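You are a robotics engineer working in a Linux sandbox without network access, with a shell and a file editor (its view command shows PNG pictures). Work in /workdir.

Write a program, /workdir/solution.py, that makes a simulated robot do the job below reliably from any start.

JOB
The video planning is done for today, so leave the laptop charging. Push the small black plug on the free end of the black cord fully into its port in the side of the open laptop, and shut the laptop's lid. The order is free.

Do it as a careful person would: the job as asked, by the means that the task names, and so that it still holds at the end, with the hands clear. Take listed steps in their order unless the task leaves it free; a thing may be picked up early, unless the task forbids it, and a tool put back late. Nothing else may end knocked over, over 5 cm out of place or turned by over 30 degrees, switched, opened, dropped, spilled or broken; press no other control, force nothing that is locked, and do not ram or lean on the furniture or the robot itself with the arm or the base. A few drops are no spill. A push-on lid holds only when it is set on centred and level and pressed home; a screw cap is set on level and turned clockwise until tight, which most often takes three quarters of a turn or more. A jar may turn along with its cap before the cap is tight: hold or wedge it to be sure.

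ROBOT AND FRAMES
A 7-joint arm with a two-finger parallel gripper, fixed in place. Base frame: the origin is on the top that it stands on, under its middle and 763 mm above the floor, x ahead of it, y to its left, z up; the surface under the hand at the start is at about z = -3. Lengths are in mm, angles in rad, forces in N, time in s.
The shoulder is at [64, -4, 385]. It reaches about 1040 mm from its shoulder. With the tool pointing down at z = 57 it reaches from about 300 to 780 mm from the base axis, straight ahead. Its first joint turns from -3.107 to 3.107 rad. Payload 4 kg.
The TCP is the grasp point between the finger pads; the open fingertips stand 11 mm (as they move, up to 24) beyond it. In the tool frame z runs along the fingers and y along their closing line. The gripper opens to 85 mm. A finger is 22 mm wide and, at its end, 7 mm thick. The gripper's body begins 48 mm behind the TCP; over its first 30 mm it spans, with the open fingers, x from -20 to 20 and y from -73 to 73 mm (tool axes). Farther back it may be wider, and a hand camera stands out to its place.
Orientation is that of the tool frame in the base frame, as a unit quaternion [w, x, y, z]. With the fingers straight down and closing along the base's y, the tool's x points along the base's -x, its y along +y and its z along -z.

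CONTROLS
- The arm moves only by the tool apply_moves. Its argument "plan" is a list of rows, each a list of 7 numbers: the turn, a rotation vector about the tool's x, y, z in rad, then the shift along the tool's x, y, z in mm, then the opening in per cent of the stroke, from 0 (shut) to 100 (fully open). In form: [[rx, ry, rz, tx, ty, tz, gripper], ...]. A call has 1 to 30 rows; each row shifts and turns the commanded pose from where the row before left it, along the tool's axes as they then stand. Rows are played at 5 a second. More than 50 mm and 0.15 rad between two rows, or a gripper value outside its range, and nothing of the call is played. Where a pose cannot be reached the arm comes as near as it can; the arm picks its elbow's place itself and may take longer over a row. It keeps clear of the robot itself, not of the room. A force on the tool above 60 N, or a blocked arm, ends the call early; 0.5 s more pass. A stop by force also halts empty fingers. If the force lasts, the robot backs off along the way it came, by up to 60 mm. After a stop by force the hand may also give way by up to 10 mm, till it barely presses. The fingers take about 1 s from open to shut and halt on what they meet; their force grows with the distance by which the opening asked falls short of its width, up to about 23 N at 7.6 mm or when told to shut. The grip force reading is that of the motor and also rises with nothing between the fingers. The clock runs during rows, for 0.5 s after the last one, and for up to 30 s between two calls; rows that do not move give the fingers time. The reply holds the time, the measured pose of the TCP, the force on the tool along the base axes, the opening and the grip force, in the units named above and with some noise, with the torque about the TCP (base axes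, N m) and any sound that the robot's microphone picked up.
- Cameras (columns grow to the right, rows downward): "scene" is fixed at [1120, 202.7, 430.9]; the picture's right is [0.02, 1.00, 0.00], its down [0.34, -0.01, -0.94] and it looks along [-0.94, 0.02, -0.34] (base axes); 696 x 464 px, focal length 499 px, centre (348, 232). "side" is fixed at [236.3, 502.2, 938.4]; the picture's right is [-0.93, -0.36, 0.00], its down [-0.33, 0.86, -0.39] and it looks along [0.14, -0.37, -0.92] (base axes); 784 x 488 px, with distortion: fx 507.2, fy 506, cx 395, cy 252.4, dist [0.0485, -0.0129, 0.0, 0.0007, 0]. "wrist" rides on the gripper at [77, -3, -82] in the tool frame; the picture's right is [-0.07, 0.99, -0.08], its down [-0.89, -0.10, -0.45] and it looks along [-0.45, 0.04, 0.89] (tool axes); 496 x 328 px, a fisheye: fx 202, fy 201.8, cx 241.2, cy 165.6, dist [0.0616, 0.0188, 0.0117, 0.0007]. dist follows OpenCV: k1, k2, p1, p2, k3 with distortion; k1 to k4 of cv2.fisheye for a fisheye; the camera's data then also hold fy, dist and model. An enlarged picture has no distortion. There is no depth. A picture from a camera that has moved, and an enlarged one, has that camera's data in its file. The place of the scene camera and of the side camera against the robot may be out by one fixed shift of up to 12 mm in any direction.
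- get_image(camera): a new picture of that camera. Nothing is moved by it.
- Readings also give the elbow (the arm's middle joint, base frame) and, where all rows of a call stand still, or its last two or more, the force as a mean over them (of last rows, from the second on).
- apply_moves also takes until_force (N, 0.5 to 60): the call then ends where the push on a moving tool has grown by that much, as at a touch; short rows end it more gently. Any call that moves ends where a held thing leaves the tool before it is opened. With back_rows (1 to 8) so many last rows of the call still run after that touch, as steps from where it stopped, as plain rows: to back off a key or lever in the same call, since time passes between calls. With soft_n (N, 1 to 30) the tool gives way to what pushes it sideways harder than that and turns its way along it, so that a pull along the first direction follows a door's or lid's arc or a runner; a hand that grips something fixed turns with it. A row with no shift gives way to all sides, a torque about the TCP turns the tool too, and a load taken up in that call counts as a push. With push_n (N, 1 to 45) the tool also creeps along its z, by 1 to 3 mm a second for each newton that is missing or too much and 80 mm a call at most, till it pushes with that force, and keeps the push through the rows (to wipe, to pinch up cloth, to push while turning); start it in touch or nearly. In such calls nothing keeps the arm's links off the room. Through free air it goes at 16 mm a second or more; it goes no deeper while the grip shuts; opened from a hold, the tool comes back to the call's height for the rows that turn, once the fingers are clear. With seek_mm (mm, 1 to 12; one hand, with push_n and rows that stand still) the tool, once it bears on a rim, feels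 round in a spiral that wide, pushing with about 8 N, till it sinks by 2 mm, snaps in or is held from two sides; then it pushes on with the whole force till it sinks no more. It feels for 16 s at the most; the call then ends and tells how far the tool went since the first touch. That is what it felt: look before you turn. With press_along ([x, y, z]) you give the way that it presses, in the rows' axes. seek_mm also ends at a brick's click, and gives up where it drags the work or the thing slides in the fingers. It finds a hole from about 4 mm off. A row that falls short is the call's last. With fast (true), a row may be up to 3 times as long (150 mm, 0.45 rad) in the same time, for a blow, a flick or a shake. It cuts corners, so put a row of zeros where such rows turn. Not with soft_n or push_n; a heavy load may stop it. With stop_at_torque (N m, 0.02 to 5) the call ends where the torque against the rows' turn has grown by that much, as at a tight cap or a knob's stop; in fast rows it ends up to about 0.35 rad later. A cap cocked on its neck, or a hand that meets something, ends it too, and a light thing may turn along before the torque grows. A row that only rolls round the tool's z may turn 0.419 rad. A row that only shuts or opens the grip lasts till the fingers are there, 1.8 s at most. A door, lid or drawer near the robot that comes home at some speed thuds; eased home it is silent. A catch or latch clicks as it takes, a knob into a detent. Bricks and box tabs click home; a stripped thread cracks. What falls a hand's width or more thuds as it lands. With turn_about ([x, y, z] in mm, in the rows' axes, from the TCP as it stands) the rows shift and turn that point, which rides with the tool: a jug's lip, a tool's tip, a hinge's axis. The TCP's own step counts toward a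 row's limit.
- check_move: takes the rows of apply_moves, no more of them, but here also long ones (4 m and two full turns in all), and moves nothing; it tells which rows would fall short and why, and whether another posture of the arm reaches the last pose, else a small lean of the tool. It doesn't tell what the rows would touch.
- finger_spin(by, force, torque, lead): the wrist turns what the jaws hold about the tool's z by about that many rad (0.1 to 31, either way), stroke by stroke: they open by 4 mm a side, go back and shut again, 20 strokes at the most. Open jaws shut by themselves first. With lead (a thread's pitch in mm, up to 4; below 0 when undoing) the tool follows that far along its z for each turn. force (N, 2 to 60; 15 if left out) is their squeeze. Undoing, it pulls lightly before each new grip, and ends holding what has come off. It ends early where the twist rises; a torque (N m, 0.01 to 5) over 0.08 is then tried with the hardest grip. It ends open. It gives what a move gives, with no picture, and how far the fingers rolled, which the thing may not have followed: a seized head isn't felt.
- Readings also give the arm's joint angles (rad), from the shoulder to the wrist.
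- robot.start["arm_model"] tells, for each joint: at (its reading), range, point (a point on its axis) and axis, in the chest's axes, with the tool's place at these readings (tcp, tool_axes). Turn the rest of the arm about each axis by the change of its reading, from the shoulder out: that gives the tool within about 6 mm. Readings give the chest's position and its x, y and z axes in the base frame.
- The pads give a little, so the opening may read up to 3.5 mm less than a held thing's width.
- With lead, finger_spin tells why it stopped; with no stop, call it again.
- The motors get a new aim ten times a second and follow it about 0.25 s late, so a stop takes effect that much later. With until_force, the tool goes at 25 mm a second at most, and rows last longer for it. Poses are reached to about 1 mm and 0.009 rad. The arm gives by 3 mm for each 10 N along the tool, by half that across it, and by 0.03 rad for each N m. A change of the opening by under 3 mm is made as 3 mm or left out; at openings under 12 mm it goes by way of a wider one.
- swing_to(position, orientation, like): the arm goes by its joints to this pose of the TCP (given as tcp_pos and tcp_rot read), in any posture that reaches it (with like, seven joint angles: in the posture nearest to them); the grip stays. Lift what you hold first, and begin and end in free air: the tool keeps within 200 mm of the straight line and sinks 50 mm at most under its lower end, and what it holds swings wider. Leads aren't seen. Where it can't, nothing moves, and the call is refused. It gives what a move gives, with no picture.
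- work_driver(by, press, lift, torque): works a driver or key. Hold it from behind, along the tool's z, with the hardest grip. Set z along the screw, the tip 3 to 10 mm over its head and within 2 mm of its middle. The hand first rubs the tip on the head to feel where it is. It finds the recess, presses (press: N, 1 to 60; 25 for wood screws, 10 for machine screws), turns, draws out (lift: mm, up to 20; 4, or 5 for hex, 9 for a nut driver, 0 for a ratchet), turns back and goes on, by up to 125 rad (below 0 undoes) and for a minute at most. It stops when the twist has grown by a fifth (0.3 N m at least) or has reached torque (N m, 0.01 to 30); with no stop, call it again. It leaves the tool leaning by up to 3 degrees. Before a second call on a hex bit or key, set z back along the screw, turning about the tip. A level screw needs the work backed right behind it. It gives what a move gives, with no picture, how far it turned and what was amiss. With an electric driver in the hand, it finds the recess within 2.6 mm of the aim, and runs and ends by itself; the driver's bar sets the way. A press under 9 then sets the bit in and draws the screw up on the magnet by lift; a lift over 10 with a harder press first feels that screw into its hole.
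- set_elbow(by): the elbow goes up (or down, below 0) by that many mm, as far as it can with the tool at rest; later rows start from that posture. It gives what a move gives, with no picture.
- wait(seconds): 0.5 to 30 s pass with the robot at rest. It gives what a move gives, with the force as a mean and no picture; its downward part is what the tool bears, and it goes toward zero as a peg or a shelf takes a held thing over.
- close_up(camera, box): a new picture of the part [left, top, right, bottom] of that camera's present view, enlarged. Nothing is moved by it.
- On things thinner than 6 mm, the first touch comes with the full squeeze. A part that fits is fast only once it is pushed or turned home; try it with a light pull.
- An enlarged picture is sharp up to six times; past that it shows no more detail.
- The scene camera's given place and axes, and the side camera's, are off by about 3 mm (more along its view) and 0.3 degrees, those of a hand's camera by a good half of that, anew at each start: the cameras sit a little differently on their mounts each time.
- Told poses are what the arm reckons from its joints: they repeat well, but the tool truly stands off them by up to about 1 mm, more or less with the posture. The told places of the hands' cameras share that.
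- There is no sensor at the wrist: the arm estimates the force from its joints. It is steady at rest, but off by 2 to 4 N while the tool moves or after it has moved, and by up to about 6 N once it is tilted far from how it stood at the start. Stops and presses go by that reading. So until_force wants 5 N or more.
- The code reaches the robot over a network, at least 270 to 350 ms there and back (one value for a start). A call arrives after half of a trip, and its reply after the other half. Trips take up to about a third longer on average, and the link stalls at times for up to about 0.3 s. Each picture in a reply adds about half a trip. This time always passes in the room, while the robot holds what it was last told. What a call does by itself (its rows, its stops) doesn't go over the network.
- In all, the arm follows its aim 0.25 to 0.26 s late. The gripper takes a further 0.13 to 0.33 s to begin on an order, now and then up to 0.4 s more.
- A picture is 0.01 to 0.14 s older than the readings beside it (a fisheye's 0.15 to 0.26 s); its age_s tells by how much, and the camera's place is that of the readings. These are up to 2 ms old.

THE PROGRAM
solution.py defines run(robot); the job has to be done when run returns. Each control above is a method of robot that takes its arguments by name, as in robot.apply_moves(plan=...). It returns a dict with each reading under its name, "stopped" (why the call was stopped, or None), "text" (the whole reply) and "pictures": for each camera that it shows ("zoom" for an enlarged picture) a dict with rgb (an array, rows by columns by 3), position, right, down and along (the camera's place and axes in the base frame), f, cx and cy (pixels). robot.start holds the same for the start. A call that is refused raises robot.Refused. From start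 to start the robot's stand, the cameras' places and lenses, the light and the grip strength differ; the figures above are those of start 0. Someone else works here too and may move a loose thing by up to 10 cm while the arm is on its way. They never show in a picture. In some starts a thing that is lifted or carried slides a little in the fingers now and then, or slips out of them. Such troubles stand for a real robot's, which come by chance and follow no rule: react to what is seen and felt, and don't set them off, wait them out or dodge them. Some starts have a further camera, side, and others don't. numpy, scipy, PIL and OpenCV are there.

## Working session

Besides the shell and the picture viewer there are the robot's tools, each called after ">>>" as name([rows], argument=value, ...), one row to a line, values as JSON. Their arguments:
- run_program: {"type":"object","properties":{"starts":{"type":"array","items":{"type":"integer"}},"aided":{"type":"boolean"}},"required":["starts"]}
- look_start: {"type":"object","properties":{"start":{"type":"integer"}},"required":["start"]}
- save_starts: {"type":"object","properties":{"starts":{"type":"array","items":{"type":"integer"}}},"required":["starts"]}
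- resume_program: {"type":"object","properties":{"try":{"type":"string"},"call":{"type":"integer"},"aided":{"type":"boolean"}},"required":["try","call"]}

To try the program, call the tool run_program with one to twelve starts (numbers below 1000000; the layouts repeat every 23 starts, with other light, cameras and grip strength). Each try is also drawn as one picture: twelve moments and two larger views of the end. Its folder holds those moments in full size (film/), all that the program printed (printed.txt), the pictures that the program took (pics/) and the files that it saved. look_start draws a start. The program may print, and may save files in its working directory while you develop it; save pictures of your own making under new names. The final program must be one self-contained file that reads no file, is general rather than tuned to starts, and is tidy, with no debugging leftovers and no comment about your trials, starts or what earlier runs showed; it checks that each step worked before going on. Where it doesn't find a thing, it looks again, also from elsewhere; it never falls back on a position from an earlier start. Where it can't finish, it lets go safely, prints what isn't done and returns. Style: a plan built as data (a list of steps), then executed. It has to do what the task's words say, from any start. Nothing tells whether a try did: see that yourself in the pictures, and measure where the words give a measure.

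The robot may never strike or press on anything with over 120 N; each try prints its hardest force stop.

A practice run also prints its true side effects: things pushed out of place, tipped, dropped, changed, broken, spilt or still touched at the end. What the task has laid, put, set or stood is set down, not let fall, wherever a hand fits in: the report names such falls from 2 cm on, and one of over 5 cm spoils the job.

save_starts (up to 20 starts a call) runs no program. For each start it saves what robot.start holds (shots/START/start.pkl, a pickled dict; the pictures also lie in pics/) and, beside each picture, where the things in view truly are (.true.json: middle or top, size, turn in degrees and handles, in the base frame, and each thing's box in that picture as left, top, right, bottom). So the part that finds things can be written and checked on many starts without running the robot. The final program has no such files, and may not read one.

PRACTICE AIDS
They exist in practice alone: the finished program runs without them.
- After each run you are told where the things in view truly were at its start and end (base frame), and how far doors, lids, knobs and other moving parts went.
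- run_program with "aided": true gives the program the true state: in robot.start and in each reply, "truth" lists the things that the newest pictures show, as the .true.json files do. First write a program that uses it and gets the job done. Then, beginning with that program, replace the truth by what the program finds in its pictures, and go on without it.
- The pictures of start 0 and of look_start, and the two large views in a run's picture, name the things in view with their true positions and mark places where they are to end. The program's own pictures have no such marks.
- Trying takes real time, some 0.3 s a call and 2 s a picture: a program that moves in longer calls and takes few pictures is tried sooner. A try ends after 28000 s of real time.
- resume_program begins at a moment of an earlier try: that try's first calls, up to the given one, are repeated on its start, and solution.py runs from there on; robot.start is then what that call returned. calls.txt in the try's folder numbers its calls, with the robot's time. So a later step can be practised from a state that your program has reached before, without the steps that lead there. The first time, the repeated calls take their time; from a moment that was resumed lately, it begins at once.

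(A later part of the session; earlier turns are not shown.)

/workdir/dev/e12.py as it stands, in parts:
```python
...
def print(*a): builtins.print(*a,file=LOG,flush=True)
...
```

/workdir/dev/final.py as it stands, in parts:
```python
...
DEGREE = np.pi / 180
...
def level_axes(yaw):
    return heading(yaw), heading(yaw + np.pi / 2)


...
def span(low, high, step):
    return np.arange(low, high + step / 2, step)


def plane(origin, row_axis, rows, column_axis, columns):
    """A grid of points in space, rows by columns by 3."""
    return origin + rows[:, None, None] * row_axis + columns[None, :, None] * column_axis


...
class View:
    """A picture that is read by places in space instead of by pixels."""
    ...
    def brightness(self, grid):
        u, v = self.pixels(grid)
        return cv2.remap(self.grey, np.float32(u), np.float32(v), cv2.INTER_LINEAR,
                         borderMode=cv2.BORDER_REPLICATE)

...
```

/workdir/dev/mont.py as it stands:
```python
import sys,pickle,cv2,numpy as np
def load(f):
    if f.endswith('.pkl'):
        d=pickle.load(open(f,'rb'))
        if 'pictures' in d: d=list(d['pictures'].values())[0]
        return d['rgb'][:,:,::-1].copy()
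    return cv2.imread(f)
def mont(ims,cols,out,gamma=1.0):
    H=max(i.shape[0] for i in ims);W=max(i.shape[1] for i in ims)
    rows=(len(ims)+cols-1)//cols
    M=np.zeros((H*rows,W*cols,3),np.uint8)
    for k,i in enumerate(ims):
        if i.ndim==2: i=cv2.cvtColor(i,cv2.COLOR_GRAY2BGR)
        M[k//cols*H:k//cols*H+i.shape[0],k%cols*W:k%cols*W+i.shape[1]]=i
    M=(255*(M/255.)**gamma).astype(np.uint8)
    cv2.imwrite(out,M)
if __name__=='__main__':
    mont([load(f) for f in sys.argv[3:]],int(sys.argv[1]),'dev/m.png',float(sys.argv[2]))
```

>>> run_program(starts=[5001,12345,23456,34567,45678,56789,67890,78901,89012,190123,401234,912346])

```text
start 5001: the program ran to its end; ended at 124 s after 69 calls; force stops 0; side effects: none; picture: runs/035_start5001/film.png
truly, at the start (base frame, mm): charging plug middle [606.0, 331.0, 3.0], turned 153.0 degrees; laptop lid middle [302.0, 458.0, 89.0], turned to 127.4 degrees (shut 0.0, open 127.0); sealed hardener bottle middle [473.0, 15.0, 73.0], turned 18.0 degrees; down arrow key middle [418.0, 283.0, 10.0], slid to -0.0 (shut 0.0, open 1.0); right arrow key middle [436.0, 288.0, 10.0], slid to -0.0 (shut 0.0, open 1.0); left arrow key middle [398.0, 286.0, 10.0], slid to -0.0 (shut 0.0, open 1.0); up arrow key middle [417.0, 291.0, 10.0], slid to -0.0 (shut 0.0, open 1.0); delete key middle [379.0, 286.0, 10.0], slid to -0.0 (shut 0.0, open 1.0); right alt key middle [358.0, 285.0, 10.0], slid to -0.0 (shut 0.0, open 1.0); trackpad middle [310.0, 228.0, 9.0], slid to -0.0 (shut 0.0, open 1.0); right shift key middle [424.0, 306.0, 10.0], slid to -0.0 (shut 0.0, open 1.0); slash key middle [393.0, 305.0, 10.0], slid to -0.0 (shut 0.0, open 1.0); full stop key middle [374.0, 304.0, 10.0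], slid to -0.0 (shut 0.0, open 1.0); comma key middle [355.0, 303.0, 10.0], slid to -0.0 (shut 0.0, open 1.0); enter key middle [428.0, 324.0, 10.0], slid to -0.0 (shut 0.0, open 1.0); quote key middle [402.0, 323.0, 10.0], slid to -0.0 (shut 0.0, open 1.0)
truly, at the end (base frame, mm): charging plug middle [469.0, 352.0, 5.0], turned 92.0 degrees; laptop lid middle [307.0, 286.0, 14.0], turned to -0.0 degrees (shut 0.0, open 127.0); p key middle [376.0, 341.0, 10.0], slid to -0.0 (shut 0.0, open 1.0); left bracket key middle [395.0, 342.0, 10.0], slid to -0.0 (shut 0.0, open 1.0); minus key middle [385.0, 360.0, 10.0], slid to -0.0 (shut 0.0, open 1.0); semicolon key middle [382.0, 323.0, 10.0], slid to -0.0 (shut 0.0, open 1.0); zero key middle [366.0, 359.0, 10.0], slid to -0.0 (shut 0.0, open 1.0); o key middle [357.0, 341.0, 10.0], slid to -0.0 (shut 0.0, open 1.0); quote key middle [401.0, 324.0, 10.0], slid to -0.0 (shut 0.0, open 1.0); equals key middle [404.0, 361.0, 10.0], slid to -0.0 (shut 0.0, open 1.0); l key middle [363.0, 322.0, 10.0], slid to -0.0 (shut 0.0, open 1.0); mute key middle [375.0, 374.0, 10.0], slid to -0.0 (shut 0.0, open 1.0); right bracket key middle [414.0, 343.0, 10.0], slid to -0.0 (shut 0.0, open 1.0); volume down key middle [394.0, 375.0, 10.0], slid to -0.0 (shut 0.0, open 1.0); nine key middle [347.0, 359.0, 10.0], slid to -0.0 (shut 0.0, open 1.0); slash key middle [392.0, 305.0, 10.0], slid to -0.0 (shut 0.0, open 1.0)
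truly, parts that move: laptop lid turns from 0 (shut) to 127 (open) degrees: 127.4 at the start, -0 to 127.4 on the way, -0 at the end; down arrow key slides from 0 (shut) to 1 (open) mm: -0 at the start, -0 to -0 on the way, -0 at the end; right arrow key slides from 0 (shut) to 1 (open) mm: -0 at the start, -0 to -0 on the way, -0 at the end; left arrow key slides from 0 (shut) to 1 (open) mm: -0 at the start, -0 to -0 on the way, -0 at the end; up arrow key slides from 0 (shut) to 1 (open) mm: -0 at the start, -0 to -0 on the way, -0 at the end; delete key slides from 0 (shut) to 1 (open) mm: -0 at the start, -0 to -0 on the way, -0 at the end; right alt key slides from 0 (shut) to 1 (open) mm: -0 at the start, -0 to -0 on the way, -0 at the end; trackpad slides from 0 (shut) to 1 (open) mm: -0 at the start, -0 to -0 on the way, -0 at the end
The plug is home and the lid is shut.

start 12345: the program ran to its end; ended at 120 s after 69 calls; force stops 0; side effects: none; picture: runs/035_start12345/film.png
truly, at the start (base frame, mm): charging plug middle [632.0, 330.0, -3.0], turned 126.0 degrees; laptop lid middle [360.0, 415.0, 87.0], turned to 123.6 degrees (shut 0.0, open 127.0); down arrow key middle [467.0, 240.0, 3.0], slid to -0.0 (shut 0.0, open 1.0); left arrow key middle [448.0, 244.0, 3.0], slid to -0.0 (shut 0.0, open 1.0); right arrow key middle [486.0, 244.0, 3.0], slid to -0.0 (shut 0.0, open 1.0); up arrow key middle [468.0, 248.0, 3.0], slid to -0.0 (shut 0.0, open 1.0); delete key middle [429.0, 244.0, 3.0], slid to -0.0 (shut 0.0, open 1.0); right alt key middle [408.0, 245.0, 3.0], slid to -0.0 (shut 0.0, open 1.0); right shift key middle [475.0, 262.0, 3.0], slid to -0.0 (shut 0.0, open 1.0); slash key middle [444.0, 263.0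, 3.0], slid to -0.0 (shut 0.0, open 1.0); full stop key middle [425.0, 263.0, 3.0], slid to -0.0 (shut 0.0, open 1.0); comma key middle [406.0, 263.0, 3.0], slid to -0.0 (shut 0.0, open 1.0); quote key middle [454.0, 281.0, 3.0], slid to -0.0 (shut 0.0, open 1.0); enter key middle [480.0, 281.0, 3.0], slid to -0.0 (shut 0.0, open 1.0); trackpad middle [358.0, 190.0, 2.0], slid to -0.0 (shut 0.0, open 1.0); semicolon key middle [435.0, 281.0, 3.0], slid to -0.0 (shut 0.0, open 1.0)
truly, at the end (base frame, mm): charging plug middle [521.0, 302.0, -2.0], turned 90.0 degrees; laptop lid middle [356.0, 243.0, 7.0], turned to -0.0 degrees (shut 0.0, open 127.0); p key middle [428.0, 296.0, 3.0], slid to -0.0 (shut 0.0, open 1.0); zero key middle [418.0, 314.0, 3.0], slid to -0.0 (shut 0.0, open 1.0); minus key middle [437.0, 314.0, 3.0], slid to -0.0 (shut 0.0, open 1.0); o key middle [409.0, 296.0, 3.0], slid to -0.0 (shut 0.0, open 1.0); left bracket key middle [447.0, 296.0, 3.0], slid to -0.0 (shut 0.0, open 1.0); semicolon key middle [432.0, 277.0, 3.0], slid to -0.0 (shut 0.0, open 1.0); l key middle [413.0, 277.0, 3.0], slid to -0.0 (shut 0.0, open 1.0); mute key middle [428.0, 328.0, 3.0], slid to -0.0 (shut 0.0, open 1.0); nine key middle [399.0, 314.0, 3.0], slid to -0.0 (shut 0.0, open 1.0); equals key middle [456.0, 314.0, 3.0], slid to -0.0 (shut 0.0, open 1.0); mark key middle [409.0, 328.0, 3.0], slid to -0.0 (shut 0.0, open 1.0); quote key middle [451.0, 277.0, 3.0], slid to -0.0 (shut 0.0, open 1.0); volume down key middle [447.0, 328.0, 3.0], slid to -0.0 (shut 0.0, open 1.0); i key middle [390.0, 296.0, 3.0], slid to -0.0 (shut 0.0, open 1.0)
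truly, parts that move: laptop lid turns from 0 (shut) to 127 (open) degrees: 123.6 at the start, -0 to 124.3 on the way, -0 at the end; down arrow key slides from 0 (shut) to 1 (open) mm: -0 at the start, -0 to -0 on the way, -0 at the end; left arrow key slides from 0 (shut) to 1 (open) mm: -0 at the start, -0 to -0 on the way, -0 at the end; right arrow key slides from 0 (shut) to 1 (open) mm: -0 at the start, -0 to -0 on the way, -0 at the end; up arrow key slides from 0 (shut) to 1 (open) mm: -0 at the start, -0 to -0 on the way, -0 at the end; delete key slides from 0 (shut) to 1 (open) mm: -0 at the start, -0 to -0 on the way, -0 at the end; right alt key slides from 0 (shut) to 1 (open) mm: -0 at the start, -0 to -0 on the way, -0 at the end; right shift key slides from 0 (shut) to 1 (open) mm: -0 at the start, -0 to -0 on the way, -0 at the end
The plug is home and the lid is shut.

start 23456: the program ran to its end; ended at 117 s after 74 calls; force stops 0; side effects: none; picture: runs/035_start23456/film.png
truly, at the start (base frame, mm): charging plug middle [613.0, 238.0, -1.0], turned 124.0 degrees; laptop lid middle [372.0, 405.0, 85.0], turned to 127.4 degrees (shut 0.0, open 127.0); sealed resin bottle middle [361.0, -31.0, 69.0], turned 146.0 degrees
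truly, at the end (base frame, mm): charging plug middle [533.0, 298.0, 1.0], turned 92.0 degrees; laptop lid middle [370.0, 233.0, 10.0], turned to -0.0 degrees (shut 0.0, open 127.0); p key middle [440.0, 289.0, 6.0], slid to -0.0 (shut 0.0, open 1.0); minus key middle [449.0, 307.0, 6.0], slid to -0.0 (shut 0.0, open 1.0); zero key middle [430.0, 307.0, 6.0], slid to -0.0 (shut 0.0, open 1.0); left bracket key middle [459.0, 289.0, 6.0], slid to -0.0 (shut 0.0, open 1.0); o key middle [421.0, 288.0, 6.0], slid to -0.0 (shut 0.0, open 1.0); semicolon key middle [445.0, 270.0, 6.0], slid to -0.0 (shut 0.0, open 1.0); mute key middle [439.0, 321.0, 6.0], slid to -0.0 (shut 0.0, open 1.0); l key middle [426.0, 270.0, 6.0], slid to -0.0 (shut 0.0, open 1.0); equals key middle [468.0, 308.0, 6.0], slid to -0.0 (shut 0.0, open 1.0); nine key middle [411.0, 306.0, 6.0], slid to -0.0 (shut 0.0, open 1.0); volume down key middle [458.0, 322.0, 6.0], slid to -0.0 (shut 0.0, open 1.0); mark key middle [420.0, 321.0, 6.0], slid to -0.0 (shut 0.0, open 1.0); quote key middle [464.0, 271.0, 6.0], slid to -0.0 (shut 0.0, open 1.0); right bracket key middle [478.0, 290.0, 6.0], slid to -0.0 (shut 0.0, open 1.0)
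truly, parts that move: laptop lid turns from 0 (shut) to 127 (open) degrees: 127.4 at the start, -0 to 127.4 on the way, -0 at the end; m key slides from 0 (shut) to 1 (open) mm: -0 at the start, -0 to -0 on the way, -0 at the end; n key slides from 0 (shut) to 1 (open) mm: -0 at the start, -0 to -0 on the way, -0 at the end; j key slides from 0 (shut) to 1 (open) mm: -0 at the start, -0 to -0 on the way, -0 at the end; k key slides from 0 (shut) to 1 (open) mm: -0 at the start, -0 to -0 on the way, -0 at the end; comma key slides from 0 (shut) to 1 (open) mm: -0 at the start, -0 to -0 on the way, -0 at the end; h key slides from 0 (shut) to 1 (open) mm: -0 at the start, -0 to -0 on the way, -0 at the end; b key slides from 0 (shut) to 1 (open) mm: -0 at the start, -0 to -0 on the way, -0 at the end
The plug is home and the lid is shut.

start 34567: the program ran to its end; ended at 123 s after 69 calls; force stops 0; side effects: none; picture: runs/035_start34567/film.png
truly, at the start (base frame, mm): charging plug middle [650.0, 268.0, -2.0], turned 61.0 degrees; laptop lid middle [360.0, 394.0, 94.0], turned to 117.6 degrees (shut 0.0, open 127.0); sealed hardener bottle middle [327.0, -17.0, 68.0], turned 125.0 degrees; sealed resin bottle middle [607.0, 5.0, 68.0], turned -140.0 degrees
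truly, at the end (base frame, mm): charging plug middle [525.0, 301.0, -1.0], turned 92.0 degrees; laptop lid middle [363.0, 236.0, 8.0], turned to -0.0 degrees (shut 0.0, open 127.0); p key middle [432.0, 291.0, 4.0], slid to -0.0 (shut 0.0, open 1.0); zero key middle [422.0, 309.0, 4.0], slid to -0.0 (shut 0.0, open 1.0); minus key middle [441.0, 310.0, 4.0], slid to -0.0 (shut 0.0, open 1.0); o key middle [413.0, 291.0, 4.0], slid to -0.0 (shut 0.0, open 1.0); left bracket key middle [451.0, 292.0, 4.0], slid to -0.0 (shut 0.0, open 1.0); mute key middle [431.0, 324.0, 4.0], slid to -0.0 (shut 0.0, open 1.0); semicolon key middle [437.0, 273.0, 4.0], slid to -0.0 (shut 0.0, open 1.0); nine key middle [403.0, 309.0, 4.0], slid to -0.0 (shut 0.0, open 1.0); l key middle [418.0, 272.0, 4.0], slid to -0.0 (shut 0.0, open 1.0); equals key middle [460.0, 311.0, 4.0], slid to -0.0 (shut 0.0, open 1.0); mark key middle [412.0, 323.0, 4.0], slid to -0.0 (shut 0.0, open 1.0); volume down key middle [450.0, 324.0, 4.0], slid to -0.0 (shut 0.0, open 1.0); quote key middle [456.0, 274.0, 4.0], slid to -0.0 (shut 0.0, open 1.0); i key middle [394.0, 290.0, 4.0], slid to -0.0 (shut 0.0, open 1.0)
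truly, parts that move: laptop lid turns from 0 (shut) to 127 (open) degrees: 117.6 at the start, -0 to 118.5 on the way, -0 at the end; m key slides from 0 (shut) to 1 (open) mm: -0 at the start, -0 to -0 on the way, -0 at the end; comma key slides from 0 (shut) to 1 (open) mm: -0 at the start, -0 to -0 on the way, -0 at the end; right alt key slides from 0 (shut) to 1 (open) mm: -0 at the start, -0 to -0 on the way, -0 at the end; k key slides from 0 (shut) to 1 (open) mm: -0 at the start, -0 to -0 on the way, -0 at the end; n key slides from 0 (shut) to 1 (open) mm: -0 at the start, -0 to -0 on the way, -0 at the end; j key slides from 0 (shut) to 1 (open) mm: -0 at the start, -0 to -0 on the way, -0 at the end; l key slides from 0 (shut) to 1 (open) mm: -0 at the start, -0 to -0 on the way, -0 at the end
The plug is home and the lid is shut.

start 45678: the program ran to its end; ended at 119 s after 69 calls; force stops 0; side effects: none; picture: runs/035_start45678/film.png
truly, at the start (base frame, mm): charging plug middle [600.0, 286.0, 2.0], turned 123.0 degrees; laptop lid middle [328.0, 447.0, 88.0], turned to 127.4 degrees (shut 0.0, open 127.0); dim key middle [231.0, 356.0, 8.0], slid to -0.0 (shut 0.0, open 1.0); bright key middle [250.0, 357.0, 8.0], slid to -0.0 (shut 0.0, open 1.0); page back key middle [269.0, 358.0, 8.0], slid to -0.0 (shut 0.0, open 1.0); escape key middle [207.0, 355.0, 8.0], slid to -0.0 (shut 0.0, open 1.0); two key middle [241.0, 343.0, 8.0], slid to -0.0 (shut 0.0, open 1.0); one key middle [222.0, 342.0, 8.0], slid to -0.0 (shut 0.0, open 1.0); three key middle [260.0, 343.0, 8.0], slid to -0.0 (shut 0.0, open 1.0); page forward key middle [288.0, 358.0, 8.0], slid to -0.0 (shut 0.0, open 1.0); backtick key middle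 [203.0, 341.0, 8.0], slid to -0.0 (shut 0.0, open 1.0); four key middle [279.0, 344.0, 8.0], slid to -0.0 (shut 0.0, open 1.0); q key middle [232.0, 324.0, 8.0], slid to -0.0 (shut 0.0, open 1.0); w key middle [251.0, 324.0, 8.0], slid to -0.0 (shut 0.0, open 1.0); e key middle [270.0, 325.0, 8.0], slid to -0.0 (shut 0.0, open 1.0); tab key middle [209.0, 323.0, 8.0], slid to -0.0 (shut 0.0, open 1.0)
truly, at the end (base frame, mm): charging plug middle [491.0, 338.0, 3.0], turned 92.0 degrees; laptop lid middle [329.0, 273.0, 13.0], turned to -0.0 degrees (shut 0.0, open 127.0); p key middle [398.0, 329.0, 8.0], slid to -0.0 (shut 0.0, open 1.0); left bracket key middle [417.0, 329.0, 8.0], slid to -0.0 (shut 0.0, open 1.0); minus key middle [407.0, 348.0, 8.0], slid to -0.0 (shut 0.0, open 1.0); zero key middle [388.0, 347.0, 8.0], slid to -0.0 (shut 0.0, open 1.0); semicolon key middle [403.0, 311.0, 8.0], slid to -0.0 (shut 0.0, open 1.0); o key middle [379.0, 328.0, 8.0], slid to -0.0 (shut 0.0, open 1.0); equals key middle [426.0, 348.0, 8.0], slid to -0.0 (shut 0.0, open 1.0); mute key middle [397.0, 361.0, 8.0], slid to -0.0 (shut 0.0, open 1.0); quote key middle [422.0, 311.0, 8.0], slid to -0.0 (shut 0.0, open 1.0); l key middle [384.0, 310.0, 8.0], slid to -0.0 (shut 0.0, open 1.0); volume down key middle [416.0, 362.0, 8.0], slid to -0.0 (shut 0.0, open 1.0); right bracket key middle [436.0, 330.0, 8.0], slid to -0.0 (shut 0.0, open 1.0); nine key middle [369.0, 346.0, 8.0], slid to -0.0 (shut 0.0, open 1.0); mark key middle [378.0, 361.0, 8.0], slid to -0.0 (shut 0.0, open 1.0)
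truly, parts that move: laptop lid turns from 0 (shut) to 127 (open) degrees: 127.4 at the start, -0 to 127.4 on the way, -0 at the end; dim key slides from 0 (shut) to 1 (open) mm: -0 at the start, -0 to -0 on the way, -0 at the end; bright key slides from 0 (shut) to 1 (open) mm: -0 at the start, -0 to -0 on the way, -0 at the end; page back key slides from 0 (shut) to 1 (open) mm: -0 at the start, -0 to -0 on the way, -0 at the end; escape key slides from 0 (shut) to 1 (open) mm: -0 at the start, -0 to -0 on the way, -0 at the end; two key slides from 0 (shut) to 1 (open) mm: -0 at the start, -0 to -0 on the way, -0 at the end; one key slides from 0 (shut) to 1 (open) mm: -0 at the start, -0 to -0 on the way, -0 at the end; three key slides from 0 (shut) to 1 (open) mm: -0 at the start, -0 to -0 on the way, -0 at the end
The plug is home and the lid is shut.

start 56789: the program ran to its end; ended at 126 s after 69 calls; force stops 0; side effects: none; picture: runs/035_start56789/film.png
truly, at the start (base frame, mm): charging plug middle [577.0, 321.0, -4.0], turned 83.0 degrees; laptop lid middle [308.0, 437.0, 82.0], turned to 127.4 degrees (shut 0.0, open 127.0); pen pot middle [588.0, 57.0, 38.0], turned -155.0 degrees; sealed hardener bottle middle [363.0, -20.0, 66.0], turned 122.0 degrees; usb stick middle [585.0, 150.0, -4.0], turned 91.0 degrees; right arrow key middle [434.0, 261.0, 3.0], slid to -0.0 (shut 0.0, open 1.0); down arrow key middle [415.0, 257.0, 3.0], slid to -0.0 (shut 0.0, open 1.0); up arrow key middle [415.0, 265.0, 3.0], slid to -0.0 (shut 0.0, open 1.0); left arrow key middle [396.0, 261.0, 3.0], slid to -0.0 (shut 0.0, open 1.0); right shift key middle [423.0, 279.0, 3.0], slid to -0.0 (shut 0.0, open 1.0); delete key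 middle [377.0, 261.0, 3.0], slid to -0.0 (shut 0.0, open 1.0); lid middle [683.0, 181.0, -2.0], turned 19.0 degrees; slash key middle [392.0, 280.0, 3.0], slid to -0.0 (shut 0.0, open 1.0); enter key middle [428.0, 298.0, 3.0], slid to -0.0 (shut 0.0, open 1.0); right alt key middle [356.0, 262.0, 3.0], slid to -0.0 (shut 0.0, open 1.0); trackpad middle [305.0, 207.0, 2.0], slid to -0.0 (shut 0.0, open 1.0)
truly, at the end (base frame, mm): charging plug middle [471.0, 322.0, -2.0], turned 89.0 degrees; laptop lid middle [306.0, 264.0, 7.0], turned to -0.0 degrees (shut 0.0, open 127.0); minus key middle [387.0, 335.0, 3.0], slid to -0.0 (shut 0.0, open 1.0); p key middle [377.0, 317.0, 3.0], slid to -0.0 (shut 0.0, open 1.0); left bracket key middle [396.0, 317.0, 3.0], slid to -0.0 (shut 0.0, open 1.0); zero key middle [368.0, 335.0, 3.0], slid to -0.0 (shut 0.0, open 1.0); equals key middle [406.0, 335.0, 3.0], slid to -0.0 (shut 0.0, open 1.0); mute key middle [378.0, 349.0, 3.0], slid to -0.0 (shut 0.0, open 1.0); volume down key middle [397.0, 349.0, 3.0], slid to -0.0 (shut 0.0, open 1.0); o key middle [358.0, 317.0, 3.0], slid to -0.0 (shut 0.0, open 1.0); semicolon key middle [382.0, 298.0, 3.0], slid to -0.0 (shut 0.0, open 1.0); right bracket key middle [415.0, 316.0, 3.0], slid to -0.0 (shut 0.0, open 1.0); quote key middle [401.0, 298.0, 3.0], slid to -0.0 (shut 0.0, open 1.0); mark key middle [359.0, 350.0, 3.0], slid to -0.0 (shut 0.0, open 1.0); volume up key middle [416.0, 349.0, 3.0], slid to -0.0 (shut 0.0, open 1.0); nine key middle [349.0, 336.0, 3.0], slid to -0.0 (shut 0.0, open 1.0)
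truly, parts that move: laptop lid turns from 0 (shut) to 127 (open) degrees: 127.4 at the start, -0 to 127.4 on the way, -0 at the end; right arrow key slides from 0 (shut) to 1 (open) mm: -0 at the start, -0 to -0 on the way, -0 at the end; down arrow key slides from 0 (shut) to 1 (open) mm: -0 at the start, -0 to -0 on the way, -0 at the end; up arrow key slides from 0 (shut) to 1 (open) mm: -0 at the start, -0 to -0 on the way, -0 at the end; left arrow key slides from 0 (shut) to 1 (open) mm: -0 at the start, -0 to -0 on the way, -0 at the end; right shift key slides from 0 (shut) to 1 (open) mm: -0 at the start, -0 to -0 on the way, -0 at the end; delete key slides from 0 (shut) to 1 (open) mm: -0 at the start, -0 to -0 on the way, -0 at the end; slash key slides from 0 (shut) to 1 (open) mm: -0 at the start, -0 to -0 on the way, -0 at the end
The plug is home and the lid is shut.

start 67890: the program ran to its end; ended at 119 s after 69 calls; force stops 0; side effects: none; picture: runs/035_start67890/film.png
truly, at the start (base frame, mm): charging plug middle [632.0, 329.0, -3.0], turned 124.0 degrees; laptop lid middle [360.0, 415.0, 87.0], turned to 123.6 degrees (shut 0.0, open 127.0); escape key middle [236.0, 335.0, 3.0], slid to -0.0 (shut 0.0, open 1.0); backtick key middle [231.0, 321.0, 3.0], slid to -0.0 (shut 0.0, open 1.0); dim key middle [260.0, 334.0, 3.0], slid to -0.0 (shut 0.0, open 1.0); one key middle [250.0, 320.0, 3.0], slid to -0.0 (shut 0.0, open 1.0); tab key middle [235.0, 302.0, 3.0], slid to -0.0 (shut 0.0, open 1.0); two key middle [269.0, 320.0, 3.0], slid to -0.0 (shut 0.0, open 1.0); bright key middle [279.0, 334.0, 3.0], slid to -0.0 (shut 0.0, open 1.0); q key middle [259.0, 302.0, 3.0], slid to -0.0 (shut 0.0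, open 1.0); three key middle [288.0, 320.0, 3.0], slid to -0.0 (shut 0.0, open 1.0); page back key middle [298.0, 334.0, 3.0], slid to -0.0 (shut 0.0, open 1.0); caps lock key middle [238.0, 284.0, 3.0], slid to -0.0 (shut 0.0, open 1.0); w key middle [278.0, 302.0, 3.0], slid to -0.0 (shut 0.0, open 1.0); a key middle [264.0, 283.0, 3.0], slid to -0.0 (shut 0.0, open 1.0); four key middle [307.0, 320.0, 3.0], slid to -0.0 (shut 0.0, open 1.0)
truly, at the end (base frame, mm): charging plug middle [522.0, 304.0, -2.0], turned 90.0 degrees; laptop lid middle [356.0, 246.0, 7.0], turned to -0.0 degrees (shut 0.0, open 127.0); p key middle [428.0, 299.0, 3.0], slid to -0.0 (shut 0.0, open 1.0); minus key middle [438.0, 317.0, 3.0], slid to -0.0 (shut 0.0, open 1.0); zero key middle [419.0, 317.0, 3.0], slid to -0.0 (shut 0.0, open 1.0); left bracket key middle [447.0, 299.0, 3.0], slid to -0.0 (shut 0.0, open 1.0); o key middle [409.0, 299.0, 3.0], slid to -0.0 (shut 0.0, open 1.0); mute key middle [428.0, 331.0, 3.0], slid to -0.0 (shut 0.0, open 1.0); semicolon key middle [433.0, 280.0, 3.0], slid to -0.0 (shut 0.0, open 1.0); equals key middle [457.0, 317.0, 3.0], slid to -0.0 (shut 0.0, open 1.0); volume down key middle [447.0, 331.0, 3.0], slid to -0.0 (shut 0.0, open 1.0); l key middle [414.0, 280.0, 3.0], slid to -0.0 (shut 0.0, open 1.0); mark key middle [409.0, 331.0, 3.0], slid to -0.0 (shut 0.0, open 1.0); nine key middle [400.0, 317.0, 3.0], slid to -0.0 (shut 0.0, open 1.0); quote key middle [452.0, 280.0, 3.0], slid to -0.0 (shut 0.0, open 1.0); right bracket key middle [466.0, 298.0, 3.0], slid to -0.0 (shut 0.0, open 1.0)
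truly, parts that move: laptop lid turns from 0 (shut) to 127 (open) degrees: 123.6 at the start, -0 to 124.2 on the way, -0 at the end; escape key slides from 0 (shut) to 1 (open) mm: -0 at the start, -0 to -0 on the way, -0 at the end; backtick key slides from 0 (shut) to 1 (open) mm: -0 at the start, -0 to -0 on the way, -0 at the end; dim key slides from 0 (shut) to 1 (open) mm: -0 at the start, -0 to -0 on the way, -0 at the end; one key slides from 0 (shut) to 1 (open) mm: -0 at the start, -0 to -0 on the way, -0 at the end; tab key slides from 0 (shut) to 1 (open) mm: -0 at the start, -0 to -0 on the way, -0 at the end; two key slides from 0 (shut) to 1 (open) mm: -0 at the start, -0 to -0 on the way, -0 at the end; bright key slides from 0 (shut) to 1 (open) mm: -0 at the start, -0 to -0 on the way, -0 at the end
The plug is home and the lid is shut.

start 78901: the program ran to its end; ended at 115 s after 69 calls; force stops 0; side effects: none; picture: runs/035_start78901/film.png
truly, at the start (base frame, mm): charging plug middle [623.0, 295.0, 4.0], turned 124.0 degrees; laptop lid middle [351.0, 399.0, 97.0], turned to 121.2 degrees (shut 0.0, open 127.0); sealed resin bottle middle [624.0, 46.0, 74.0], turned -4.0 degrees; trackpad middle [380.0, 180.0, 9.0], slid to -0.0 (shut 0.0, open 1.0); right alt key middle [422.0, 241.0, 11.0], slid to -0.0 (shut 0.0, open 1.0); delete key middle [444.0, 244.0, 11.0], slid to -0.0 (shut 0.0, open 1.0); down arrow key middle [482.0, 244.0, 11.0], slid to -0.0 (shut 0.0, open 1.0); left arrow key middle [462.0, 246.0, 11.0], slid to -0.0 (shut 0.0, open 1.0); space key middle [364.0, 233.0, 11.0], slid to -0.0 (shut 0.0, open 1.0); up arrow key middle [481.0, 253.0, 11.0], slid to -0.0 (shut 0.0, open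 1.0); right arrow key middle [500.0, 251.0, 11.0], slid to -0.0 (shut 0.0, open 1.0); laptop middle [372.0, 238.0, 5.0], turned 8.0 degrees; comma key middle [418.0, 259.0, 11.0], slid to -0.0 (shut 0.0, open 1.0); full stop key middle [436.0, 261.0, 11.0], slid to -0.0 (shut 0.0, open 1.0); m key middle [399.0, 256.0, 11.0], slid to -0.0 (shut 0.0, open 1.0); slash key middle [455.0, 264.0, 11.0], slid to -0.0 (shut 0.0, open 1.0)
truly, at the end (base frame, mm): charging plug middle [524.0, 316.0, 5.0], turned 98.0 degrees; laptop lid middle [369.0, 235.0, 15.0], turned to -0.0 degrees (shut 0.0, open 127.0); p key middle [433.0, 297.0, 11.0], slid to -0.0 (shut 0.0, open 1.0); minus key middle [439.0, 317.0, 11.0], slid to -0.0 (shut 0.0, open 1.0); zero key middle [421.0, 314.0, 11.0], slid to -0.0 (shut 0.0, open 1.0); left bracket key middle [451.0, 300.0, 11.0], slid to -0.0 (shut 0.0, open 1.0); o key middle [414.0, 295.0, 11.0], slid to -0.0 (shut 0.0, open 1.0); mute key middle [428.0, 330.0, 11.0], slid to -0.0 (shut 0.0, open 1.0); semicolon key middle [440.0, 280.0, 11.0], slid to -0.0 (shut 0.0, open 1.0); equals key middle [458.0, 319.0, 11.0], slid to -0.0 (shut 0.0, open 1.0); volume down key middle [447.0, 332.0, 11.0], slid to -0.0 (shut 0.0, open 1.0); l key middle [421.0, 277.0, 11.0], slid to -0.0 (shut 0.0, open 1.0); mark key middle [409.0, 327.0, 11.0], slid to -0.0 (shut 0.0, open 1.0); nine key middle [402.0, 312.0, 11.0], slid to -0.0 (shut 0.0, open 1.0); quote key middle [459.0, 282.0, 11.0], slid to -0.0 (shut 0.0, open 1.0); right bracket key middle [470.0, 302.0, 11.0], slid to -0.0 (shut 0.0, open 1.0)
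truly, parts that move: laptop lid turns from 0 (shut) to 127 (open) degrees: 121.2 at the start, -0 to 122.5 on the way, -0 at the end; trackpad slides from 0 (shut) to 1 (open) mm: -0 at the start, -0 to -0 on the way, -0 at the end; right alt key slides from 0 (shut) to 1 (open) mm: -0 at the start, -0 to -0 on the way, -0 at the end; delete key slides from 0 (shut) to 1 (open) mm: -0 at the start, -0 to -0 on the way, -0 at the end; down arrow key slides from 0 (shut) to 1 (open) mm: -0 at the start, -0 to -0 on the way, -0 at the end; left arrow key slides from 0 (shut) to 1 (open) mm: -0 at the start, -0 to -0 on the way, -0 at the end; space key slides from 0 (shut) to 1 (open) mm: -0 at the start, -0 to -0 on the way, -0 at the end; up arrow key slides from 0 (shut) to 1 (open) mm: -0 at the start, -0 to -0 on the way, -0 at the end
The plug is home and the lid is shut.

start 89012: the program ran to its end; ended at 118 s after 69 calls; force stops 0; side effects: none; picture: runs/035_start89012/film.png
truly, at the start (base frame, mm): charging plug middle [575.0, 320.0, -4.0], turned 86.0 degrees; laptop lid middle [308.0, 437.0, 82.0], turned to 127.4 degrees (shut 0.0, open 127.0); escape key middle [184.0, 351.0, 3.0], slid to -0.0 (shut 0.0, open 1.0); dim key middle [207.0, 351.0, 3.0], slid to -0.0 (shut 0.0, open 1.0); backtick key middle [179.0, 337.0, 3.0], slid to -0.0 (shut 0.0, open 1.0); one key middle [198.0, 337.0, 3.0], slid to -0.0 (shut 0.0, open 1.0); bright key middle [226.0, 351.0, 3.0], slid to -0.0 (shut 0.0, open 1.0); two key middle [217.0, 337.0, 3.0], slid to -0.0 (shut 0.0, open 1.0); tab key middle [183.0, 319.0, 3.0], slid to -0.0 (shut 0.0, open 1.0); page back key middle [245.0, 351.0, 3.0], slid to -0.0 (shut 0.0,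 open 1.0); three key middle [236.0, 337.0, 3.0], slid to -0.0 (shut 0.0, open 1.0); q key middle [207.0, 319.0, 3.0], slid to -0.0 (shut 0.0, open 1.0); w key middle [226.0, 318.0, 3.0], slid to -0.0 (shut 0.0, open 1.0); page forward key middle [264.0, 351.0, 3.0], slid to -0.0 (shut 0.0, open 1.0); four key middle [255.0, 337.0, 3.0], slid to -0.0 (shut 0.0, open 1.0); caps lock key middle [185.0, 300.0, 3.0], slid to -0.0 (shut 0.0, open 1.0)
truly, at the end (base frame, mm): charging plug middle [469.0, 323.0, -2.0], turned 90.0 degrees; laptop lid middle [304.0, 265.0, 7.0], turned to -0.0 degrees (shut 0.0, open 127.0); p key middle [376.0, 317.0, 3.0], slid to -0.0 (shut 0.0, open 1.0); left bracket key middle [395.0, 317.0, 3.0], slid to -0.0 (shut 0.0, open 1.0); minus key middle [386.0, 336.0, 3.0], slid to -0.0 (shut 0.0, open 1.0); semicolon key middle [380.0, 299.0, 3.0], slid to -0.0 (shut 0.0, open 1.0); zero key middle [367.0, 336.0, 3.0], slid to -0.0 (shut 0.0, open 1.0); o key middle [357.0, 317.0, 3.0], slid to -0.0 (shut 0.0, open 1.0); quote key middle [399.0, 299.0, 3.0], slid to -0.0 (shut 0.0, open 1.0); equals key middle [405.0, 335.0, 3.0], slid to -0.0 (shut 0.0, open 1.0); l key middle [361.0, 299.0, 3.0], slid to -0.0 (shut 0.0, open 1.0); right bracket key middle [414.0, 317.0, 3.0], slid to -0.0 (shut 0.0, open 1.0); mute key middle [376.0, 350.0, 3.0], slid to -0.0 (shut 0.0, open 1.0); volume down key middle [395.0, 350.0, 3.0], slid to -0.0 (shut 0.0, open 1.0); nine key middle [348.0, 336.0, 3.0], slid to -0.0 (shut 0.0, open 1.0); slash key middle [390.0, 280.0, 3.0], slid to -0.0 (shut 0.0, open 1.0)
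truly, parts that move: laptop lid turns from 0 (shut) to 127 (open) degrees: 127.4 at the start, -0 to 127.4 on the way, -0 at the end; escape key slides from 0 (shut) to 1 (open) mm: -0 at the start, -0 to -0 on the way, -0 at the end; dim key slides from 0 (shut) to 1 (open) mm: -0 at the start, -0 to -0 on the way, -0 at the end; backtick key slides from 0 (shut) to 1 (open) mm: -0 at the start, -0 to -0 on the way, -0 at the end; one key slides from 0 (shut) to 1 (open) mm: -0 at the start, -0 to -0 on the way, -0 at the end; bright key slides from 0 (shut) to 1 (open) mm: -0 at the start, -0 to -0 on the way, -0 at the end; two key slides from 0 (shut) to 1 (open) mm: -0 at the start, -0 to -0 on the way, -0 at the end; tab key slides from 0 (shut) to 1 (open) mm: -0 at the start, -0 to -0 on the way, -0 at the end
The plug is home and the lid is shut.

start 190123: the program ran to its end; ended at 118 s after 69 calls; force stops 0; side effects: none; picture: runs/035_start190123/film.png
truly, at the start (base frame, mm): charging plug middle [618.0, 284.0, 2.0], turned 134.0 degrees; laptop lid middle [348.0, 407.0, 93.0], turned to 123.4 degrees (shut 0.0, open 127.0); lid middle [-134.0, 557.0, 55.0], turned 21.0 degrees; lid middle [-59.0, 655.0, 55.0], turned -22.0 degrees
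truly, at the end (base frame, mm): charging plug middle [505.0, 290.0, 4.0], turned 87.0 degrees; laptop lid middle [337.0, 240.0, 13.0], turned to -0.0 degrees (shut 0.0, open 127.0); minus key middle [422.0, 307.0, 9.0], slid to -0.0 (shut 0.0, open 1.0); p key middle [411.0, 289.0, 9.0], slid to -0.0 (shut 0.0, open 1.0); zero key middle [403.0, 308.0, 9.0], slid to -0.0 (shut 0.0, open 1.0); left bracket key middle [430.0, 288.0, 9.0], slid to -0.0 (shut 0.0, open 1.0); mute key middle [413.0, 322.0, 9.0], slid to -0.0 (shut 0.0, open 1.0); equals key middle [441.0, 306.0, 9.0], slid to -0.0 (shut 0.0, open 1.0); volume down key middle [432.0, 320.0, 9.0], slid to -0.0 (shut 0.0, open 1.0); o key middle [392.0, 290.0, 9.0], slid to -0.0 (shut 0.0, open 1.0); semicolon key middle [415.0, 270.0, 9.0], slid to -0.0 (shut 0.0, open 1.0); mark key middle [394.0, 323.0, 9.0], slid to -0.0 (shut 0.0, open 1.0); nine key middle [384.0, 309.0, 9.0], slid to -0.0 (shut 0.0, open 1.0); right bracket key middle [449.0, 287.0, 9.0], slid to -0.0 (shut 0.0, open 1.0); l key middle [396.0, 272.0, 9.0], slid to -0.0 (shut 0.0, open 1.0); quote key middle [434.0, 269.0, 9.0], slid to -0.0 (shut 0.0, open 1.0)
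truly, parts that move: laptop lid turns from 0 (shut) to 127 (open) degrees: 123.4 at the start, -0 to 125.2 on the way, -0 at the end; full stop key slides from 0 (shut) to 1 (open) mm: -0 at the start, -0 to -0 on the way, -0 at the end; comma key slides from 0 (shut) to 1 (open) mm: -0 at the start, -0 to -0 on the way, -0 at the end; right alt key slides from 0 (shut) to 1 (open) mm: -0 at the start, -0 to -0 on the way, -0 at the end; delete key slides from 0 (shut) to 1 (open) mm: -0 at the start, -0 to -0 on the way, -0 at the end; l key slides from 0 (shut) to 1 (open) mm: -0 at the start, -0 to -0 on the way, -0 at the end; slash key slides from 0 (shut) to 1 (open) mm: -0 at the start, -0 to -0 on the way, -0 at the end; semicolon key slides from 0 (shut) to 1 (open) mm: -0 at the start, -0 to -0 on the way, -0 at the end
The plug is home and the lid is shut.

start 401234: the program ran to its end; ended at 122 s after 69 calls; force stops 0; side effects: none; picture: runs/035_start401234/film.png
truly, at the start (base frame, mm): charging plug middle [676.0, 298.0, 2.0], turned 97.0 degrees; laptop lid middle [393.0, 381.0, 92.0], turned to 123.8 degrees (shut 0.0, open 127.0); bright key middle [307.0, 305.0, 9.0], slid to -0.0 (shut 0.0, open 1.0); dim key middle [288.0, 307.0, 9.0], slid to -0.0 (shut 0.0, open 1.0); page back key middle [326.0, 304.0, 9.0], slid to -0.0 (shut 0.0, open 1.0); two key middle [296.0, 292.0, 9.0], slid to -0.0 (shut 0.0, open 1.0); three key middle [315.0, 291.0, 9.0], slid to -0.0 (shut 0.0, open 1.0); escape key middle [264.0, 309.0, 9.0], slid to -0.0 (shut 0.0, open 1.0); page forward key middle [345.0, 303.0, 9.0], slid to -0.0 (shut 0.0, open 1.0); one key middle [277.0, 293.0, 9.0], slid to -0.0 (shut 0.0, open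 1.0); four key middle [334.0, 289.0, 9.0], slid to -0.0 (shut 0.0, open 1.0); backtick key middle [258.0, 295.0, 9.0], slid to -0.0 (shut 0.0, open 1.0); w key middle [304.0, 273.0, 9.0], slid to -0.0 (shut 0.0, open 1.0); save key middle [364.0, 301.0, 9.0], slid to -0.0 (shut 0.0, open 1.0); q key middle [285.0, 274.0, 9.0], slid to -0.0 (shut 0.0, open 1.0); five key middle [353.0, 288.0, 9.0], slid to -0.0 (shut 0.0, open 1.0)
truly, at the end (base frame, mm): charging plug middle [545.0, 262.0, 4.0], turned 86.0 degrees; laptop lid middle [377.0, 215.0, 13.0], turned to -0.0 degrees (shut 0.0, open 127.0); p key middle [452.0, 263.0, 9.0], slid to -0.0 (shut 0.0, open 1.0); zero key middle [444.0, 282.0, 9.0], slid to -0.0 (shut 0.0, open 1.0); minus key middle [463.0, 280.0, 9.0], slid to -0.0 (shut 0.0, open 1.0); o key middle [433.0, 264.0, 9.0], slid to -0.0 (shut 0.0, open 1.0); mute key middle [454.0, 295.0, 9.0], slid to -0.0 (shut 0.0, open 1.0); left bracket key middle [471.0, 261.0, 9.0], slid to -0.0 (shut 0.0, open 1.0); mark key middle [435.0, 297.0, 9.0], slid to -0.0 (shut 0.0, open 1.0); nine key middle [425.0, 283.0, 9.0], slid to -0.0 (shut 0.0, open 1.0); volume down key middle [473.0, 294.0, 9.0], slid to -0.0 (shut 0.0, open 1.0); semicolon key middle [455.0, 244.0, 9.0], slid to -0.0 (shut 0.0, open 1.0); equals key middle [481.0, 279.0, 9.0], slid to -0.0 (shut 0.0, open 1.0); l key middle [436.0, 245.0, 9.0], slid to -0.0 (shut 0.0, open 1.0); quote key middle [474.0, 243.0, 9.0], slid to -0.0 (shut 0.0, open 1.0); i key middle [414.0, 266.0, 9.0], slid to -0.0 (shut 0.0, open 1.0)
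truly, parts that move: laptop lid turns from 0 (shut) to 127 (open) degrees: 123.8 at the start, -0 to 125.7 on the way, -0 at the end; bright key slides from 0 (shut) to 1 (open) mm: -0 at the start, -0 to -0 on the way, -0 at the end; dim key slides from 0 (shut) to 1 (open) mm: -0 at the start, -0 to -0 on the way, -0 at the end; page back key slides from 0 (shut) to 1 (open) mm: -0 at the start, -0 to -0 on the way, -0 at the end; two key slides from 0 (shut) to 1 (open) mm: -0 at the start, -0 to -0 on the way, -0 at the end; three key slides from 0 (shut) to 1 (open) mm: -0 at the start, -0 to -0 on the way, -0 at the end; escape key slides from 0 (shut) to 1 (open) mm: -0 at the start, -0 to -0 on the way, -0 at the end; page forward key slides from 0 (shut) to 1 (open) mm: -0 at the start, -0 to -0 on the way, -0 at the end
The plug is home and the lid is shut.

start 912346: the program ran to its end; ended at 121 s after 69 calls; force stops 0; side effects: none; picture: runs/035_start912346/film.png
truly, at the start (base frame, mm): charging plug middle [619.0, 283.0, 2.0], turned 132.0 degrees; laptop lid middle [348.0, 407.0, 93.0], turned to 123.4 degrees (shut 0.0, open 127.0); mark key middle [396.0, 323.0, 9.0], slid to -0.0 (shut 0.0, open 1.0); mute key middle [415.0, 322.0, 9.0], slid to -0.0 (shut 0.0, open 1.0); play key middle [377.0, 324.0, 9.0], slid to -0.0 (shut 0.0, open 1.0); volume down key middle [434.0, 321.0, 9.0], slid to -0.0 (shut 0.0, open 1.0); zero key middle [405.0, 308.0, 9.0], slid to -0.0 (shut 0.0, open 1.0); nine key middle [386.0, 309.0, 9.0], slid to -0.0 (shut 0.0, open 1.0); minus key middle [424.0, 307.0, 9.0], slid to -0.0 (shut 0.0, open 1.0); eject key middle [358.0, 325.0, 9.0], slid to -0.0 (shut 0.0, open 1.0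); volume up key middle [453.0, 320.0, 9.0], slid to -0.0 (shut 0.0, open 1.0); eight key middle [367.0, 311.0, 9.0], slid to -0.0 (shut 0.0, open 1.0); equals key middle [443.0, 306.0, 9.0], slid to -0.0 (shut 0.0, open 1.0); o key middle [394.0, 291.0, 9.0], slid to -0.0 (shut 0.0, open 1.0); p key middle [413.0, 289.0, 9.0], slid to -0.0 (shut 0.0, open 1.0); backup key middle [339.0, 326.0, 9.0], slid to -0.0 (shut 0.0, open 1.0)
truly, at the end (base frame, mm): charging plug middle [502.0, 293.0, 4.0], turned 89.0 degrees; laptop lid middle [336.0, 237.0, 13.0], turned to -0.0 degrees (shut 0.0, open 127.0); p key middle [408.0, 289.0, 9.0], slid to -0.0 (shut 0.0, open 1.0); minus key middle [418.0, 307.0, 9.0], slid to -0.0 (shut 0.0, open 1.0); left bracket key middle [427.0, 288.0, 9.0], slid to -0.0 (shut 0.0, open 1.0); zero key middle [399.0, 307.0, 9.0], slid to -0.0 (shut 0.0, open 1.0); semicolon key middle [412.0, 270.0, 9.0], slid to -0.0 (shut 0.0, open 1.0); o key middle [389.0, 289.0, 9.0], slid to -0.0 (shut 0.0, open 1.0); l key middle [393.0, 271.0, 9.0], slid to -0.0 (shut 0.0, open 1.0); equals key middle [437.0, 307.0, 9.0], slid to -0.0 (shut 0.0, open 1.0); mute key middle [409.0, 321.0, 9.0], slid to -0.0 (shut 0.0, open 1.0); quote key middle [431.0, 270.0, 9.0], slid to -0.0 (shut 0.0, open 1.0); volume down key middle [428.0, 321.0, 9.0], slid to -0.0 (shut 0.0, open 1.0); right bracket key middle [446.0, 288.0, 9.0], slid to -0.0 (shut 0.0, open 1.0); nine key middle [380.0, 308.0, 9.0], slid to -0.0 (shut 0.0, open 1.0); mark key middle [390.0, 322.0, 9.0], slid to -0.0 (shut 0.0, open 1.0)
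truly, parts that move: laptop lid turns from 0 (shut) to 127 (open) degrees: 123.4 at the start, -0 to 123.6 on the way, -0 at the end; mark key slides from 0 (shut) to 1 (open) mm: -0 at the start, -0 to -0 on the way, -0 at the end; mute key slides from 0 (shut) to 1 (open) mm: -0 at the start, -0 to -0 on the way, -0 at the end; play key slides from 0 (shut) to 1 (open) mm: -0 at the start, -0 to -0 on the way, -0 at the end; volume down key slides from 0 (shut) to 1 (open) mm: -0 at the start, -0 to -0 on the way, -0 at the end; zero key slides from 0 (shut) to 1 (open) mm: -0 at the start, -0 to -0 on the way, -0 at the end; nine key slides from 0 (shut) to 1 (open) mm: -0 at the start, -0 to -0 on the way, -0 at the end; minus key slides from 0 (shut) to 1 (open) mm: -0 at the start, -0 to -0 on the way, -0 at the end
The plug is home and the lid is shut.
```

```bash
cd /workdir; python3 - <<'E'
import numpy as np,glob,json,cv2,sys
sys.path.insert(0,'dev')
from final import *
import mont
T={5001:(469,352,5,92,307,286,302,458,127.4),12345:(521,302,-2,90,356,243,360,415,123.6),23456:(533,298,1,92,370,233,372,405,127.4),34567:(525,301,-1,92,363,236,360,394,117.6),45678:(491,338,3,92,329,273,328,447,127.4),56789:(471,322,-2,89,306,264,308,437,127.4),67890:(522,304,-2,90,356,246,360,415,123.6),78901:(524,316,5,98,369,235,351,399,121.2),89012:(469,323,-2,90,304,265,308,437,127.4),190123:(505,290,4,87,337,240,348,407,123.4),401234:(545,262,4,86,377,215,393,381,123.8),912346:(502,293,4,89,336,237,348,407,123.4)}
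ims=[]
for s,(x,y,z,t,lx,ly,ox,oy,ang) in T.items():
    a,b=level_axes((t-90)*DEGREE); d=np.array([x-lx,y-ly,0.])
    was=np.array([ox,oy,0.])-b*(105*(1-np.cos(ang*DEGREE))+4.3*np.sin(ang*DEGREE))
    print(s,'plug along %.1f'%(d@a),'laptop moved ~%.0f'%np.linalg.norm(was-[lx,ly,0]),end=' | ')
    p=sorted(glob.glob(f'runs/035_start{s}/pics/*_zoom.png'))[-1]; L=json.load(open(p[:-3]+'json')); L['rgb']=cv2.imread(p)[:,:,::-1]
    g=View(L).brightness(plane(np.array([x,y,z+4.]),a,span(-24,26,0.25),b,span(-14,14,0.25))); ims.append(np.uint8(255*(g/255)**0.55))
mont.mont(ims,12,'dev/m.png')
E
echo; sed -n '26,42p' runs/035_start23456/calls.txt | awk '{printf "%s:%s ",$1,$4}'; echo; sed -n '26,42p' runs/035_start5001/calls.txt | awk '{printf "%s:%s ",$1,$4}'; echo; diff <(awk '{print $4}' runs/035_start5001/calls.txt) <(awk '{print $4}' runs/035_start23456/calls.txt) | tr '\n' ' '; cmp solution.py runs/035_start5001/solution.py && echo same
```

```text
5001 plug along 164.2 laptop moved ~1 | 12345 plug along 165.0 laptop moved ~7 | 23456 plug along 165.2 laptop moved ~8 | 34567 plug along 164.2 laptop moved ~3 | 45678 plug along 164.2 laptop moved ~5 | 56789 plug along 164.0 laptop moved ~1 | 67890 plug along 166.0 laptop moved ~5 | 78901 plug along 164.8 laptop moved ~5 | 89012 plug along 165.0 laptop moved ~4 | 190123 plug along 165.2 laptop moved ~2 | 401234 plug along 164.3 laptop moved ~4 | 912346 plug along 165.0 laptop moved ~10 | 
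26:apply_moves 27:apply_moves 28:close_up 29:apply_moves 30:apply_moves 31:close_up 32:apply_moves 33:close_up 34:apply_moves 35:apply_moves 36:close_up 37:apply_moves 38:close_up 39:apply_moves 40:apply_moves 41:apply_moves 42:apply_moves 
26:apply_moves 27:apply_moves 28:close_up 29:apply_moves 30:apply_moves 31:close_up 32:apply_moves 33:close_up 34:apply_moves 35:apply_moves 36:apply_moves 37:apply_moves 38:close_up 39:apply_moves 40:swing_to 41:get_image 42:apply_moves 
35a36,40 > close_up > apply_moves > close_up > apply_moves > apply_moves same
```

View /workdir/dev/m.png

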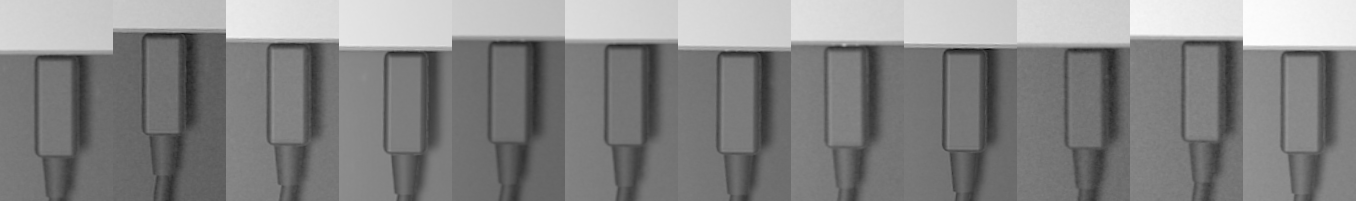

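```bash
cd /workdir && python3 - <<'E'
import glob,json,sys
sys.path.insert(0,'dev')
from final import *
import mont
P=sorted(glob.glob('runs/035_start23456/pics/*_zoom.png'))[7:12]; a,b=level_axes(2*DEGREE); ims=[]
port=np.array([378.,234,1])+a*152+b*58
for p in P:
    L=json.load(open(p[:-3]+'json')); L['rgb']=cv2.imread(p)[:,:,::-1]
    g=View(L).brightness(plane(port,a,span(-16,22,0.12),b,span(-10,10,0.12))); ims.append(np.uint8(255*(g/255)**0.5))
mont.mont(ims,5,'dev/m.png')
E
```

```text
(no output)
```

View /workdir/dev/m.png

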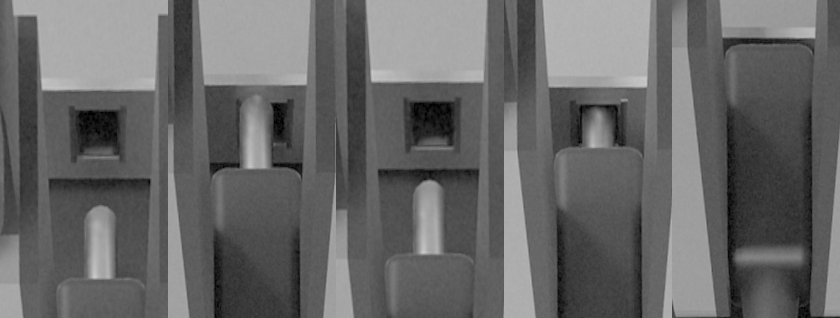

